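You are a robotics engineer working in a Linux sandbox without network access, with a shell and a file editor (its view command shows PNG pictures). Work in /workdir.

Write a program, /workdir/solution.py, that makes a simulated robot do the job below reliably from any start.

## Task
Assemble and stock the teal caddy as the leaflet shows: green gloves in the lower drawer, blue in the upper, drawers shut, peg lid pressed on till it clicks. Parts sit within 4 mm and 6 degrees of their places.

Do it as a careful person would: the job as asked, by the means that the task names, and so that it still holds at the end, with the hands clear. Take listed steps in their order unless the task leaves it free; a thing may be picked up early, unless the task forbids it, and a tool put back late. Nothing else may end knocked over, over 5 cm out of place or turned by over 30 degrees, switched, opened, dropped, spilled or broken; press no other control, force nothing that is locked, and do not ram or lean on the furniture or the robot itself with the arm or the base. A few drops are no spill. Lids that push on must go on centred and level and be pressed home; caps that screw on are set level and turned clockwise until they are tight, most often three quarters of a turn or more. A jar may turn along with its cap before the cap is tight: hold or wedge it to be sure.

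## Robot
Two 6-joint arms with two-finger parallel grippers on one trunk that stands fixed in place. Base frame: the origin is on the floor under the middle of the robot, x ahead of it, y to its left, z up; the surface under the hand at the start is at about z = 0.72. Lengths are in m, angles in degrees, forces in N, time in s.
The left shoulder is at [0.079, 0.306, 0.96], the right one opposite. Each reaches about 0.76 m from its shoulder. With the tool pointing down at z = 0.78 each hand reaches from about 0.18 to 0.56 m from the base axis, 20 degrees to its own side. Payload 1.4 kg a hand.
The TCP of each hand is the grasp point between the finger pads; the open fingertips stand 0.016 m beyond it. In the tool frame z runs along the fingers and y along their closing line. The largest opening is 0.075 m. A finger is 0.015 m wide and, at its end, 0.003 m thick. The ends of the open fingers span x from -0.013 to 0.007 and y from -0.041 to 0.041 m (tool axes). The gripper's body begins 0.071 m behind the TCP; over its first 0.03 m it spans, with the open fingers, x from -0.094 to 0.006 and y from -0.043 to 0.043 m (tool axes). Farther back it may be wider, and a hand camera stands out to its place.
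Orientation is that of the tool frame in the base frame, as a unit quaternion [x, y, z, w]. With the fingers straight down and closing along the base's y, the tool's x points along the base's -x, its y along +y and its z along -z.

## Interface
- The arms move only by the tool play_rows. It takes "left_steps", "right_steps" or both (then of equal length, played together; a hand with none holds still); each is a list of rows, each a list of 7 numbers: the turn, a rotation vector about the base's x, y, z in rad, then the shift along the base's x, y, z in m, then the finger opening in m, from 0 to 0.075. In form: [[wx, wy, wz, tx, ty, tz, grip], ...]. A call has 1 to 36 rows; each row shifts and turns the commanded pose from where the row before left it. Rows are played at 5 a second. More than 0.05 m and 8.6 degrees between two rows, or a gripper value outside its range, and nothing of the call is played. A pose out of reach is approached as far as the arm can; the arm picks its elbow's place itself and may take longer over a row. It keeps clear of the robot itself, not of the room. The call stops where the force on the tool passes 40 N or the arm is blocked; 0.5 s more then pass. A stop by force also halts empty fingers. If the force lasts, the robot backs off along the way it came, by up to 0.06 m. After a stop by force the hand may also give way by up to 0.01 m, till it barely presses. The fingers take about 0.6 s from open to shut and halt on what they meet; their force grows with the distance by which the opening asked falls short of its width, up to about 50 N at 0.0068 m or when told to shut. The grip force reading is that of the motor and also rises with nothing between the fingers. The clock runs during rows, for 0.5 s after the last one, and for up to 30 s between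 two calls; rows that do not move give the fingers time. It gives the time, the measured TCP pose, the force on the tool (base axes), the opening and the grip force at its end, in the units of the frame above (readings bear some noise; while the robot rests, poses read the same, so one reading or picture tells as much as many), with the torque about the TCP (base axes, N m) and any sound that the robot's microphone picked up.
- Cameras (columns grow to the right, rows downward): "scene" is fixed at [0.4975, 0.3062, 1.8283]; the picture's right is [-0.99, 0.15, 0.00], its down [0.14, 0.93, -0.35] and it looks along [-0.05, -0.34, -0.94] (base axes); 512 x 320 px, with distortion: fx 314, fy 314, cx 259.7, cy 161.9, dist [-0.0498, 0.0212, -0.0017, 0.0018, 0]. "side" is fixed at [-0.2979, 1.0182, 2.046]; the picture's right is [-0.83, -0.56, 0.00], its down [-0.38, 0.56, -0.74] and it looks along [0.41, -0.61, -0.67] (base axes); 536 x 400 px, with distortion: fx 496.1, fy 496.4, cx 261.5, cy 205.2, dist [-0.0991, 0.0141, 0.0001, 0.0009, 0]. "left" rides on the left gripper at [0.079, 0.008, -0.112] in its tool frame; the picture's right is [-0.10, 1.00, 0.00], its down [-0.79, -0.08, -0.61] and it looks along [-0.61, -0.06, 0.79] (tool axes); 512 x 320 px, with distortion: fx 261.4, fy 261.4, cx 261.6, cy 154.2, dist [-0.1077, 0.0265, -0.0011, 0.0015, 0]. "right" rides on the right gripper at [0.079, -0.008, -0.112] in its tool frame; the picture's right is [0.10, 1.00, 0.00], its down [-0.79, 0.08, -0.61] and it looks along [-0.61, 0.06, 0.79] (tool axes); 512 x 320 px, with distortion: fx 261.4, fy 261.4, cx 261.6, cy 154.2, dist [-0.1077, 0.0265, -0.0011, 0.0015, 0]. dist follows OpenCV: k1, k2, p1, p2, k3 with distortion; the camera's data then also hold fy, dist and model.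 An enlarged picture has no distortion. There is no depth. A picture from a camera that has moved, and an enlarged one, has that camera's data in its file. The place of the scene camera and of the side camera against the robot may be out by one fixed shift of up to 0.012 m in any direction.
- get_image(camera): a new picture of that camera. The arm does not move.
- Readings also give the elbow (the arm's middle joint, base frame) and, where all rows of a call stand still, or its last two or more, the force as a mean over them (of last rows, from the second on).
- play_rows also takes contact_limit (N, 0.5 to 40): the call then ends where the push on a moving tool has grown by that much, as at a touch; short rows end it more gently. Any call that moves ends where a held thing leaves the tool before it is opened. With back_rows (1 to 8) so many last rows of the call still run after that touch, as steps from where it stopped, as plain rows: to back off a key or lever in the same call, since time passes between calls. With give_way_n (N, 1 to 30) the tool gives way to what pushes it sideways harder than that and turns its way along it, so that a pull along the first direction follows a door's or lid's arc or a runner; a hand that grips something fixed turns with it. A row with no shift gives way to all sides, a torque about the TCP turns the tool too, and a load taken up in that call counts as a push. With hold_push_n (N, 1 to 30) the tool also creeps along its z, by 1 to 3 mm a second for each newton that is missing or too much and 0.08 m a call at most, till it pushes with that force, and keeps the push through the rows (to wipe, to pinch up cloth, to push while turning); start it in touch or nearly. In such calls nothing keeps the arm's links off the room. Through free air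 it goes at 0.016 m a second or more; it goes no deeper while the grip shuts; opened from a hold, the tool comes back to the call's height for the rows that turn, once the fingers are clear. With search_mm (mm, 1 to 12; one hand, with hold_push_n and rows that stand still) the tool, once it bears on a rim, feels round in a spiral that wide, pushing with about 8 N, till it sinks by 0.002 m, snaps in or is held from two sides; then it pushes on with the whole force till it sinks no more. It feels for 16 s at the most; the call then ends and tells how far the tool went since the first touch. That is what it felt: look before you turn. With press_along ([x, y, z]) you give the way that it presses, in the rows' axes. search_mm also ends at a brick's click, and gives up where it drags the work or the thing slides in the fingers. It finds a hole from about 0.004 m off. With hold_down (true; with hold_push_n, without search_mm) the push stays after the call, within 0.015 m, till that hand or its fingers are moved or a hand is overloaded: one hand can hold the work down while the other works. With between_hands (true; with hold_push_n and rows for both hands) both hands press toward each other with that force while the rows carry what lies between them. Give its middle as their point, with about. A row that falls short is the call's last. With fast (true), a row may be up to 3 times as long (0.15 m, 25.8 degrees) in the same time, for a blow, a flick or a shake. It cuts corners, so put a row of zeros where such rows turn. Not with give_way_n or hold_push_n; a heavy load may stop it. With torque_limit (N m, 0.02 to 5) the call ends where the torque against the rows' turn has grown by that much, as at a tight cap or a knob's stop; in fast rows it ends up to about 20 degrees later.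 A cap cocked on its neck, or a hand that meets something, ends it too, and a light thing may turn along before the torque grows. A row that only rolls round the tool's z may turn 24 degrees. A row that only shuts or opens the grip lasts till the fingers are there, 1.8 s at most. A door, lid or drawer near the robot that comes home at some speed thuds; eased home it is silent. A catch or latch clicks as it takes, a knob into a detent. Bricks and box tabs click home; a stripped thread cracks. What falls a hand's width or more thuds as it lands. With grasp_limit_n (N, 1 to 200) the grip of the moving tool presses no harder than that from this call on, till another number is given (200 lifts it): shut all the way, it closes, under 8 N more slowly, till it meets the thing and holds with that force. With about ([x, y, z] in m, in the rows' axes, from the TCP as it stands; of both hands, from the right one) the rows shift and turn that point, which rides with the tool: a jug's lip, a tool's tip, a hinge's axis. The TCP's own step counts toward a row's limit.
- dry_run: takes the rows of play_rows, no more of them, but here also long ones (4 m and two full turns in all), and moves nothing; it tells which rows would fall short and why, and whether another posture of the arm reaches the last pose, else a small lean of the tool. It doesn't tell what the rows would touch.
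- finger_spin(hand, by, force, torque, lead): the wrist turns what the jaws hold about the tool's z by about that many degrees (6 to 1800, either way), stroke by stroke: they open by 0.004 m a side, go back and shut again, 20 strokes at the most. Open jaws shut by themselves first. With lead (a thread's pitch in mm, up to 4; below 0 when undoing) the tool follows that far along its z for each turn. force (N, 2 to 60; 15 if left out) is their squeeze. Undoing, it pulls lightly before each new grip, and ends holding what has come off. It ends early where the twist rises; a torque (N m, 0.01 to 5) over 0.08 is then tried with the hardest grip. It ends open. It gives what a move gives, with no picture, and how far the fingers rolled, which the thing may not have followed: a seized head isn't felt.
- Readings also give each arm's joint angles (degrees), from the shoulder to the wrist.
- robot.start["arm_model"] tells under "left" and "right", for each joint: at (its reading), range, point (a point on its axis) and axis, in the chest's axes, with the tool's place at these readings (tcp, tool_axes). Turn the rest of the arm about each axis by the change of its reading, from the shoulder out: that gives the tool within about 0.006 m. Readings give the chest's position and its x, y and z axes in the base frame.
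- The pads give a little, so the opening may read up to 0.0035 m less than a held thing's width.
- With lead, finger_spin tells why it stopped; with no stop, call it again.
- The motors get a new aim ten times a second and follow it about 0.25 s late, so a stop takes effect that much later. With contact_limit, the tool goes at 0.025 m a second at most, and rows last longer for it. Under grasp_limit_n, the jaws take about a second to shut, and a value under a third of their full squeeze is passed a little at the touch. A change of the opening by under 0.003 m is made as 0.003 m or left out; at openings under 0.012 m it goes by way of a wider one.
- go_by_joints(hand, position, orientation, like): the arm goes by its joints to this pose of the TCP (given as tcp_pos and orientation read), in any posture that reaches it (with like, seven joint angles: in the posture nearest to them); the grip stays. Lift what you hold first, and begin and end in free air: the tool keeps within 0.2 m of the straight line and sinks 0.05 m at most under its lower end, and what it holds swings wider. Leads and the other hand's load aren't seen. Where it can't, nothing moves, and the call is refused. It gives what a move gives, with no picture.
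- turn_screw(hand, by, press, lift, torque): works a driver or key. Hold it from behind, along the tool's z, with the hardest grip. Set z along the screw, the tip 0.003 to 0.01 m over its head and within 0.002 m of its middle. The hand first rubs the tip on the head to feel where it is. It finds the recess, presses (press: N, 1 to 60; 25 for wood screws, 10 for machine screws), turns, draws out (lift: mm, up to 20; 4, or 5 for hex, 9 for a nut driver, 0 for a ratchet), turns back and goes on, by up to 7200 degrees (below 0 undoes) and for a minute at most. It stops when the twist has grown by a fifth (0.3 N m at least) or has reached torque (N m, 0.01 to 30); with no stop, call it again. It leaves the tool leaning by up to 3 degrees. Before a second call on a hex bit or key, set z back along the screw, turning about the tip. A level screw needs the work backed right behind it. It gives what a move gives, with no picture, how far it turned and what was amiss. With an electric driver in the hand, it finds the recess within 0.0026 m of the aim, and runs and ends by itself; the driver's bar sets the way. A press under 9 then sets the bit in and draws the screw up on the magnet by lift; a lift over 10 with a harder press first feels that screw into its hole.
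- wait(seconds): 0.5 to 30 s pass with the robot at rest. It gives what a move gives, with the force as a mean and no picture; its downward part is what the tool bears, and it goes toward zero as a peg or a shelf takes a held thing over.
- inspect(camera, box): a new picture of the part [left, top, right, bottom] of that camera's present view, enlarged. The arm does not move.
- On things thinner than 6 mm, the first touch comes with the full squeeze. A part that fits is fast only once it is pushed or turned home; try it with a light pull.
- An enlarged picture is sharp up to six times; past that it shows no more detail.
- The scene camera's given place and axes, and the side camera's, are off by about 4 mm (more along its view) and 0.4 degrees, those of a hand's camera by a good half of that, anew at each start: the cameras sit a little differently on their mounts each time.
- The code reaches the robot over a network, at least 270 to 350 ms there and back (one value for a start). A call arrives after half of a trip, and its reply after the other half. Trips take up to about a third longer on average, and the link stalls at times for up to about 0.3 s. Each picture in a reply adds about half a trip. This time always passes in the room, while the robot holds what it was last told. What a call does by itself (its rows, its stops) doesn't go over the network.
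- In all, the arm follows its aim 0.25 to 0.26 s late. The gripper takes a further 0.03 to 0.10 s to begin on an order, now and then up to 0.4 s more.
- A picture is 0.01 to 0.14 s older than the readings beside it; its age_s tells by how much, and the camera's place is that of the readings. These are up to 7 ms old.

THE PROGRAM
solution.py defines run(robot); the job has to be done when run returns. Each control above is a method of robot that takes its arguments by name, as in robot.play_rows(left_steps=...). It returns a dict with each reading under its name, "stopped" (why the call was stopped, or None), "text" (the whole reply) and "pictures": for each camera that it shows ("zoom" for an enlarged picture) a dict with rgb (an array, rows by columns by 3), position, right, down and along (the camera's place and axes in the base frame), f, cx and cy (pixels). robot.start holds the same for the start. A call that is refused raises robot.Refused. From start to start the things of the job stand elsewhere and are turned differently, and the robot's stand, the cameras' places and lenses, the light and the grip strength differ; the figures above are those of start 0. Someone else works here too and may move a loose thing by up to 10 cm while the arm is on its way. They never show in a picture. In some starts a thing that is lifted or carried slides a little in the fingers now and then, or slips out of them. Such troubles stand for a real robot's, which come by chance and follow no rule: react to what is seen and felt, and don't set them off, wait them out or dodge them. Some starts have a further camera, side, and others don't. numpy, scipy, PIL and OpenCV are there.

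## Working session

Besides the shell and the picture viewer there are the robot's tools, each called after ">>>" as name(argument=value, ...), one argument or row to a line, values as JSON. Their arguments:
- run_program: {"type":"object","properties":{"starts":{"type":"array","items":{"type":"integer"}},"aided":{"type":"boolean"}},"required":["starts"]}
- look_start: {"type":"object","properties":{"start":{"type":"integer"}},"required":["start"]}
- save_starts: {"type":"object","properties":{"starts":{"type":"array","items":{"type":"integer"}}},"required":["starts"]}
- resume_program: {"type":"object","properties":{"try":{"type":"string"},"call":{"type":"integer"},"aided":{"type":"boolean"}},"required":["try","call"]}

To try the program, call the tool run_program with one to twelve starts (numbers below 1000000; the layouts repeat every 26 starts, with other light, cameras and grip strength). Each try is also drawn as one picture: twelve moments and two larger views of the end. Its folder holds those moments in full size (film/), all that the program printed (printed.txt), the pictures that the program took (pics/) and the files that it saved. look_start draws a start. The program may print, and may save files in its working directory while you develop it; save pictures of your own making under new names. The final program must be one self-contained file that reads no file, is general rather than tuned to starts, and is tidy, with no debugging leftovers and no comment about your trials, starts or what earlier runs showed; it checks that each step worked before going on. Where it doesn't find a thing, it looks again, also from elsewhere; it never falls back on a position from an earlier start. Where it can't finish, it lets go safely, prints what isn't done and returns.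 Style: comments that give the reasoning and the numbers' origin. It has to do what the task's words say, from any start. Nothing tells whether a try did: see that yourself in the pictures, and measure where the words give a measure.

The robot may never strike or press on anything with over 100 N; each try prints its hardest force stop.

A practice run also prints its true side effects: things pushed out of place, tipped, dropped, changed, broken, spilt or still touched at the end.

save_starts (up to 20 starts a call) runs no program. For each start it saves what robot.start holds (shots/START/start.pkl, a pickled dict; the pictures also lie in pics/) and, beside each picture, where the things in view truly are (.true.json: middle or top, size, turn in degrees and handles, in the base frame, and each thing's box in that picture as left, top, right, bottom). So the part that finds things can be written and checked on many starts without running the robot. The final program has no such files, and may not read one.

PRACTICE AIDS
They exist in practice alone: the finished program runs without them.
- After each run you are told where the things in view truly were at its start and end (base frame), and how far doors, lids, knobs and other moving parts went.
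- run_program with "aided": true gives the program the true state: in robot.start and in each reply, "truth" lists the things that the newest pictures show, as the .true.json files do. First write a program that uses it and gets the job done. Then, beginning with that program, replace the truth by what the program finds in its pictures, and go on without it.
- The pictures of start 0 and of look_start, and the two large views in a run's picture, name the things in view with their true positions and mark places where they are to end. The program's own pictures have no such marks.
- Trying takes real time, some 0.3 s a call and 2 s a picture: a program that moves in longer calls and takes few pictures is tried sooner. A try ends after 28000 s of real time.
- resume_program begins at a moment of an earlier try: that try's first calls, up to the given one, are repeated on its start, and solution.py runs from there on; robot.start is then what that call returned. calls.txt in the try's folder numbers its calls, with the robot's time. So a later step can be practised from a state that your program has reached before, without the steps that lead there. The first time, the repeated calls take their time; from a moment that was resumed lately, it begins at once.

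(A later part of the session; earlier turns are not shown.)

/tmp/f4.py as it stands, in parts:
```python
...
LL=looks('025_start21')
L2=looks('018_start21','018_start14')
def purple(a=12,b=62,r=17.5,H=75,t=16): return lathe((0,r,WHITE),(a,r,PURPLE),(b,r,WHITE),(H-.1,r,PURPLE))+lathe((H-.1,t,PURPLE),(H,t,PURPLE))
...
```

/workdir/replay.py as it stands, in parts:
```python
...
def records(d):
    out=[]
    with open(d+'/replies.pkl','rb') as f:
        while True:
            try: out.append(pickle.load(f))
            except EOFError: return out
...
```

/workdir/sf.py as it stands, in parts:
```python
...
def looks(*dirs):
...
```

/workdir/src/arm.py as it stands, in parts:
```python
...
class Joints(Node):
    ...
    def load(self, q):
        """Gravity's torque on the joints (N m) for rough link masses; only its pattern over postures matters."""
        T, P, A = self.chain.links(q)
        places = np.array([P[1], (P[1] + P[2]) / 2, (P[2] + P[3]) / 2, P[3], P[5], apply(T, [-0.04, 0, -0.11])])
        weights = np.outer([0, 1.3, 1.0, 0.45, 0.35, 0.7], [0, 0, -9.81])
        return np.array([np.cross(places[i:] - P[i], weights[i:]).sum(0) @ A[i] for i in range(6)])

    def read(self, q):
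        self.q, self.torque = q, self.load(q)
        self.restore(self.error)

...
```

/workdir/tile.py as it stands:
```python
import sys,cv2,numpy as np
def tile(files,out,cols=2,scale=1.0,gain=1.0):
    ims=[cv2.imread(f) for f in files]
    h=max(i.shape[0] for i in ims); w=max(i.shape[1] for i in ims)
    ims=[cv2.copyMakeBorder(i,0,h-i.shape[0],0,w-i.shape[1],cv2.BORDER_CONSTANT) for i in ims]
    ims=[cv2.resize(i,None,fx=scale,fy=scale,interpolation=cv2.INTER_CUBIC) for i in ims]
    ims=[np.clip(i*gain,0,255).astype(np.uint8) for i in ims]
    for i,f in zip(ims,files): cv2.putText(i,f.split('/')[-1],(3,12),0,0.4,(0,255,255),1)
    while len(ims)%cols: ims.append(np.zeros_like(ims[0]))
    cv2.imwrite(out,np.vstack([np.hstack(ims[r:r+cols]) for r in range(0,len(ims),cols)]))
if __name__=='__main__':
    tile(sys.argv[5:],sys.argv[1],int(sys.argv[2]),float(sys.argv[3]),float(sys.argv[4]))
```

View /workdir/v/t.png

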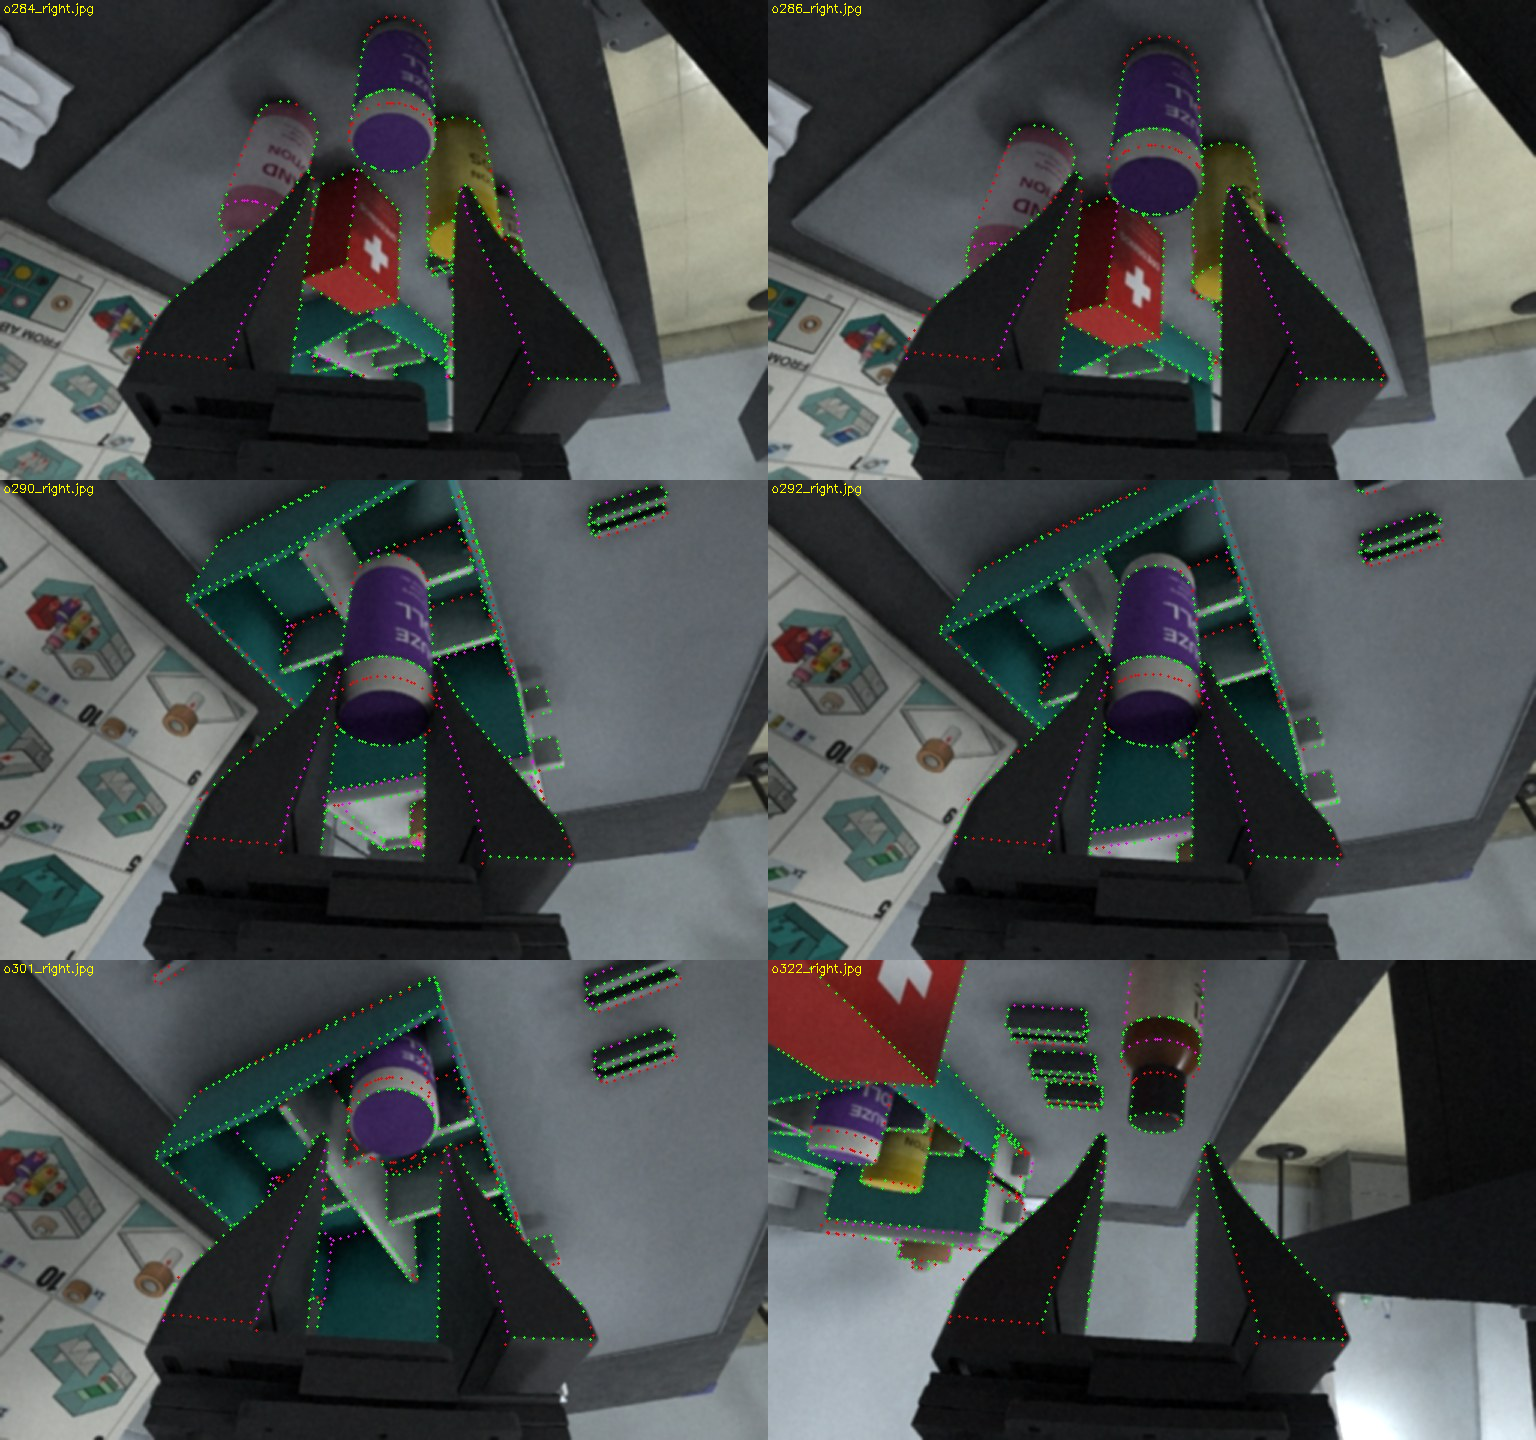

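```bash
cd /workdir && sed -i "s/L2=looks('018_start21','018_start14')/L2=looks('023_start21')/" /tmp/f4.py && time python3 /tmp/f4.py && python3 tile.py v/t.png 2 0.55 1 v/s1.png v/s2.png v/s3.png v/s4.png
```

```text
[284, 286, 290] (np.float64(0.5220895276382064), np.int64(331))
{'a': 12, 'b': 62, 'r': 17.5, 'H': 75, 't': 16} 0.611
{'a': 16.0, 'b': 62, 'r': 17.5, 'H': 75, 't': 16} 0.623
{'a': 15.0, 'b': 62, 'r': 17.5, 'H': 75.5, 't': 15.6} 0.656
[[ 1.01  1.56  0.17 -0.09  0.   -0.02]
 [ 0.9   1.9   0.18 -0.07  0.01 -0.02]
 [ 0.59  0.93 -0.77 -1.74  0.9   0.01]]
[284, 303] (np.float64(0.5949490737299153), np.int64(65))
{'a': 12, 'b': 66, 'r': 19, 's': 80, 'n': 92, 'c': 11, 'H': 112} 0.623
{'a': 10.0, 'b': 68.0, 'r': 19, 's': 78.0, 'n': 94.0, 'c': 11, 'H': 112} 0.76
{'a': 12.0, 'b': 69.0, 'r': 19, 's': 78.0, 'n': 93.0, 'c': 11, 'H': 112} 0.89
[303, 305, 320, 322, 326] (np.float64(0.5437749402996852), np.int64(324))
{'a': 8, 'b': 45, 'r': 14.5, 's': 54, 'n': 63, 'c': 9, 'H': 78} 0.47
{'a': 10.0, 'b': 45, 'r': 14.0, 's': 52.0, 'n': 59.0, 'c': 9.6, 'H': 78} 0.626
{'a': 9.0, 'b': 44.0, 'r': 14.25, 's': 51.0, 'n': 60.0, 'c': 9.6, 'H': 78} 0.695
[303, 305, 309, 311, 313, 315, 318, 326, 328] (np.float64(0.5953522519938382), np.int64(624))
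{'r': 18.7, 's': 66, 'c': 19.5, 'H': 80} 0.595
{'r': 19.2, 's': 70.0, 'c': 19.5, 'H': 80} 0.693
{'r': 19.2, 's': 69.0, 'c': 19.5, 'H': 80} 0.7
real	0m9.638s
user	0m9.724s
sys	0m0.104s
```

```bash
cd /workdir && cat > /tmp/z.py <<'E'
import sys; sys.path.insert(0,'/workdir')
from sf import *
LL={L['call']:L for L in looks('025_start21')}
ims=[]
for c,box in (286,(170,10,330,150)),(290,(180,30,340,190)),(284,(110,50,270,190)),(320,(190,0,350,140)),(322,(190,0,350,140)),(305,(180,0,340,140)),(309,(180,20,340,180)),(315,(180,20,340,180)):
    im=cv2.imdecode(LL[c]['pics'][0]['rgb'],1)[box[1]:box[1]+160,box[0]:box[2],::-1]
    ims.append(cv2.resize(np.clip(im*1.6,0,255).astype(np.uint8),None,fx=2.4,fy=2.4,interpolation=cv2.INTER_CUBIC))
cv2.imwrite('/workdir/v/t.png',np.vstack([np.hstack(ims[:4]),np.hstack(ims[4:])]))
E
python3 /tmp/z.py
```

```text
(no output)
```

View /workdir/v/t.png

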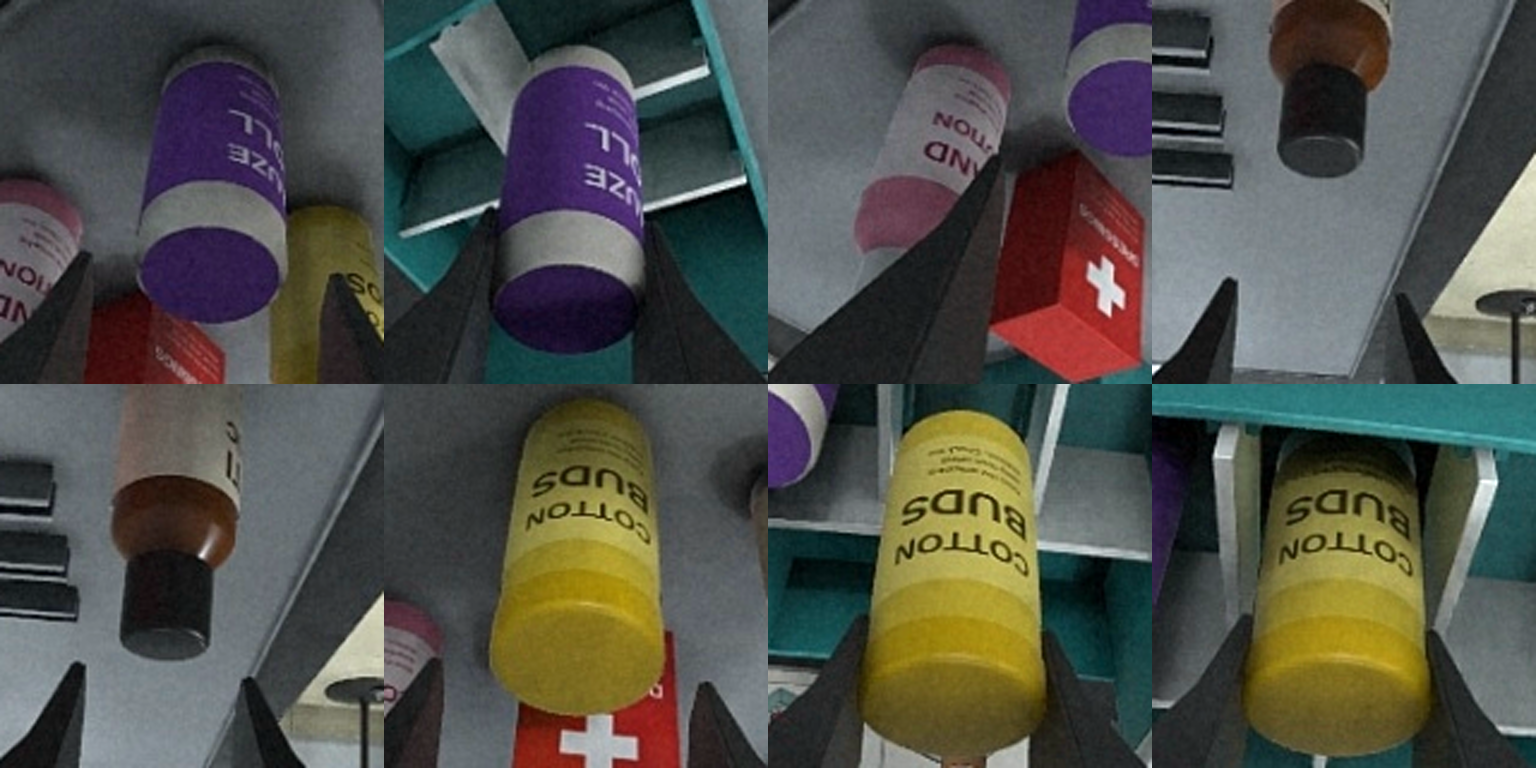

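```bash
cd /workdir && grep checkpoint runs/025_start21/log.txt | tail -1; grep checkpoint runs/018_start14/log.txt | tail -1; cat /tmp/p1.py; cat replay.py; ls start0/pics; python3 -c "
import json;print(json.load(open('shots/0/pics/000_scene.true.json')))" 2>/dev/null | cut -c1-1500; ls shots/0 shots/0/pics
```

```text
[328] checkpoint end real 338 s, cpu 38 s {'play_rows': array([ 55.  , 252.34, 544.  ]), 'get_image': array([35.  , 41.74,  0.  ]), 'inspect': array([5.  , 7.61, 0.  ])}
[166] checkpoint end real 513 s, cpu 49 s {'play_rows': array([ 82.  , 338.13, 910.  ]), 'get_image': array([57. , 73.8,  0. ]), 'inspect': array([27.  , 38.74,  0.  ])}
import sys; sys.path.insert(0,'/workdir')
from off import *
job=make_job(int(sys.argv[1]))
if len(sys.argv)>2: job.caddy.local=job.caddy.local@shift(float(sys.argv[2]),float(sys.argv[3]),0)@turn(z=float(sys.argv[4]))
for st in STEPS:
    t=time.time()
    try: arm,part,grasp,width,seat,off=job.plan(st)
    except Trouble as e: print(e); part=[p for p in job.things if p.kind==st.kind and p not in job.done][0]; seat=st.seat
    part.local,part.parent=seat,job.caddy; job.done.append(part); print('   %.1f'%(time.time()-t),end='')
"""replay.py rundir [prof] : runs the present solution.py on the recorded replies"""
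import sys,os,pickle,cv2,glob
d=os.path.abspath(sys.argv[1])
def records(d):
    out=[]
    with open(d+'/replies.pkl','rb') as f:
        while True:
            try: out.append(pickle.load(f))
            except EOFError: return out
class Replay:
    class Refused(Exception): pass
    def __init__(s,d):
        s.d=d; s.rec=records(d)
        files=[f for f in sorted(glob.glob(d+'/pics/*.png'),key=lambda f:int(os.path.basename(f).split('_')[0])) if not os.path.basename(f).startswith('000')]
        taken=[r[0] for r in s.rec if r[1] in('get_image','inspect')]
        s.files=dict(zip(taken[::-1],files[::-1]))
        s.start=s.fill(s.rec.pop(0))
    def fill(s,rec):
        n,name,kw,r=rec
        for c,p in r['pictures'].items():
            f=s.files.get(n,f'{s.d}/pics/000_{c}.png')
            if os.path.exists(f): p['rgb']=cv2.imread(f)[:,:,::-1].copy()
        return r
    def __getattr__(s,name):
        def call(**kw):
            # skips surplus moves, repeats missing ones
            if name in('get_image','inspect'):
                while s.rec and s.rec[0][1]!=name: s.last=s.rec.pop(0)
            elif s.rec and s.rec[0][1]!=name: return s.fill(s.last)
            if not s.rec: raise SystemExit
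            rec=s.rec.pop(0)
            if name=='play_rows': s.last=rec
            return s.fill(rec)
        return call
if __name__=='__main__':
    ns={'__name__':'sol'}; exec(compile(open('/workdir/solution.py').read(),'/workdir/solution.py','exec'),ns)
    os.makedirs('/tmp/rp',exist_ok=True); os.chdir('/tmp/rp'); [os.remove(f) for f in glob.glob('*')]
    r=Replay(d)
    if 'prof' in sys.argv:
        import cProfile,pstats
        ns['DEV'].show=False
        pr=cProfile.Profile()
        try: pr.runcall(ns['run'],r)
        except SystemExit: pass
        pstats.Stats(pr).sort_stats('cumtime').print_stats(32)
    else: ns['run'](r)
000_left.json
000_left.png
000_right.json
000_right.png
000_scene.json
000_scene.png
000_side.json
000_side.png
{'time_s': 0.0, 'things': [{'name': 'long divider', 'centre': [0.62, -0.26, 0.753], 'size': [0.151, 0.004, 0.058], 'yaw': 0.0, 'tilt': 0, 'foot_top_z': [0.724, 0.782], 'box': [187, 120, 228, 133]}, {'name': 'short divider', 'centre': [0.455, -0.12, 0.747], 'size': [0.004, 0.069, 0.046], 'yaw': -90.0, 'tilt': 0, 'foot_top_z': [0.724, 0.77], 'box': [245, 151, 265, 159]}, {'name': 'short divider', 'centre': [0.455, -0.162, 0.747], 'size': [0.004, 0.069, 0.046], 'yaw': -90.0, 'tilt': 0, 'foot_top_z': [0.724, 0.77], 'box': [245, 141, 263, 148]}, {'name': 'short divider', 'centre': [0.455, -0.204, 0.747], 'size': [0.004, 0.069, 0.046], 'yaw': -90.0, 'tilt': 0, 'foot_top_z': [0.724, 0.77], 'box': [243, 131, 261, 139]}, {'name': 'white drawer', 'centre': [0.615, 0.27, 0.746], 'size': [0.095, 0.166, 0.044], 'yaw': -90.0, 'tilt': 0, 'foot_top_z': [0.724, 0.768], 'box': [195, 252, 248, 289]}, {'name': 'white drawer', 'centre': [0.615, 0.143, 0.746], 'size': [0.095, 0.166, 0.044], 'yaw': -90.0, 'tilt': 0, 'foot_top_z': [0.724, 0.768],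 'box': [193, 215, 243, 249]}, {'name': 'green glove bundle', 'centre': [0.43, 0.275, 0.734], 'size': [0.055, 0.11, 0.02], 'yaw': -90.0, 'tilt': 0, 'foot_top_z': [0.724, 0.744], 'box': [261, 253, 295, 275]}, {'name': 'blue glove bundle', 'centre': [0.43, 0.18, 0.734], 'size': [0.055, 0.11, 0.02], 'yaw': -90.0, 'tilt': 0, 'foot_top_z': [0.724, 0.744], 'box': [257, 226, 291, 246]}, {'name': 'plaster tape roll', 'centre': [0.405, 0.1, 0.736], 'size': [0.049, 0.
shots/0:
pics
start.pkl

shots/0/pics:
000_left.json
000_left.png
000_left.true.json
000_right.json
000_right.png
000_right.true.json
000_scene.json
000_scene.png
000_scene.true.json
000_side.json
000_side.png
000_side.true.json
```

```bash
cd /workdir && cat > /tmp/dur.py <<'E'
import sys,pickle,numpy as np
sys.argv=['x','/workdir/runs/025_start21']; exec(open('/workdir/replay.py').read().split("if __name__")[0])
R=records(d); t=R[0][3]['clock']
T={int(l.split()[0]):float(l.split()[1]) for l in open(d+'/calls.txt')}
for n,name,kw,r in R[1:60]:
    if name=='play_rows':
        rows=np.array(kw.get('left_steps',kw.get('right_steps')))
        print(n,len(rows),'%.1f'%(T[n]-T[n-1]),'max step %.0f mm %.1f deg'%(1000*np.linalg.norm(rows[:,3:6],axis=1).max(),np.degrees(np.linalg.norm(rows[:,:3],axis=1).max())),end=' | ')
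E
python3 /tmp/dur.py
```

```text
234 31 7.7 max step 33 mm 3.1 deg | 235 25 6.2 max step 21 mm 5.4 deg | 237 28 7.1 max step 34 mm 6.2 deg | 239 5 2.2 max step 6 mm 0.2 deg | 241 4 2.1 max step 5 mm 0.2 deg | 242 2 1.3 max step 0 mm 0.0 deg | 243 24 6.2 max step 25 mm 0.5 deg | 246 4 3.9 max step 4 mm 0.3 deg | 249 1 2.2 max step 4 mm 0.4 deg | 252 7 5.1 max step 3 mm 0.3 deg | 255 20 6.2 max step 25 mm 4.2 deg | 258 2 4.5 max step 0 mm 0.0 deg | 259 6 2.0 max step 8 mm 0.5 deg | 261 36 8.8 max step 33 mm 5.0 deg | 262 1 1.0 max step 0 mm 0.0 deg | 263 19 4.7 max step 20 mm 0.4 deg | 265 4 2.3 max step 9 mm 0.5 deg | 267 4 2.3 max step 5 mm 0.2 deg | 268 1 1.0 max step 5 mm 1.0 deg | 269 1 1.0 max step 5 mm 1.2 deg | 270 2 2.2 max step 0 mm 0.0 deg | 271 22 5.5 max step 31 mm 0.7 deg | 273 5 2.5 max step 4 mm 0.4 deg | 275 7 3.0 max step 6 mm 0.4 deg | 277 5 2.8 max step 3 mm 0.4 deg | 279 2 2.5 max step 0 mm 0.0 deg | 280 6 1.9 max step 13 mm 0.7 deg | 282 32 8.7 max step 33 mm 6.9 deg | 283 17 4.3 max step 21 mm 8.3 deg | 285 4 2.4 max step 6 mm 0.1 deg | 287 4 2.3 max step 5 mm 0.3 deg | 288 2 2.6 max step 0 mm 0.0 deg | 289 23 5.8 max step 30 mm 0.7 deg | 291 6 3.0 max step 4 mm 0.7 deg | 
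```

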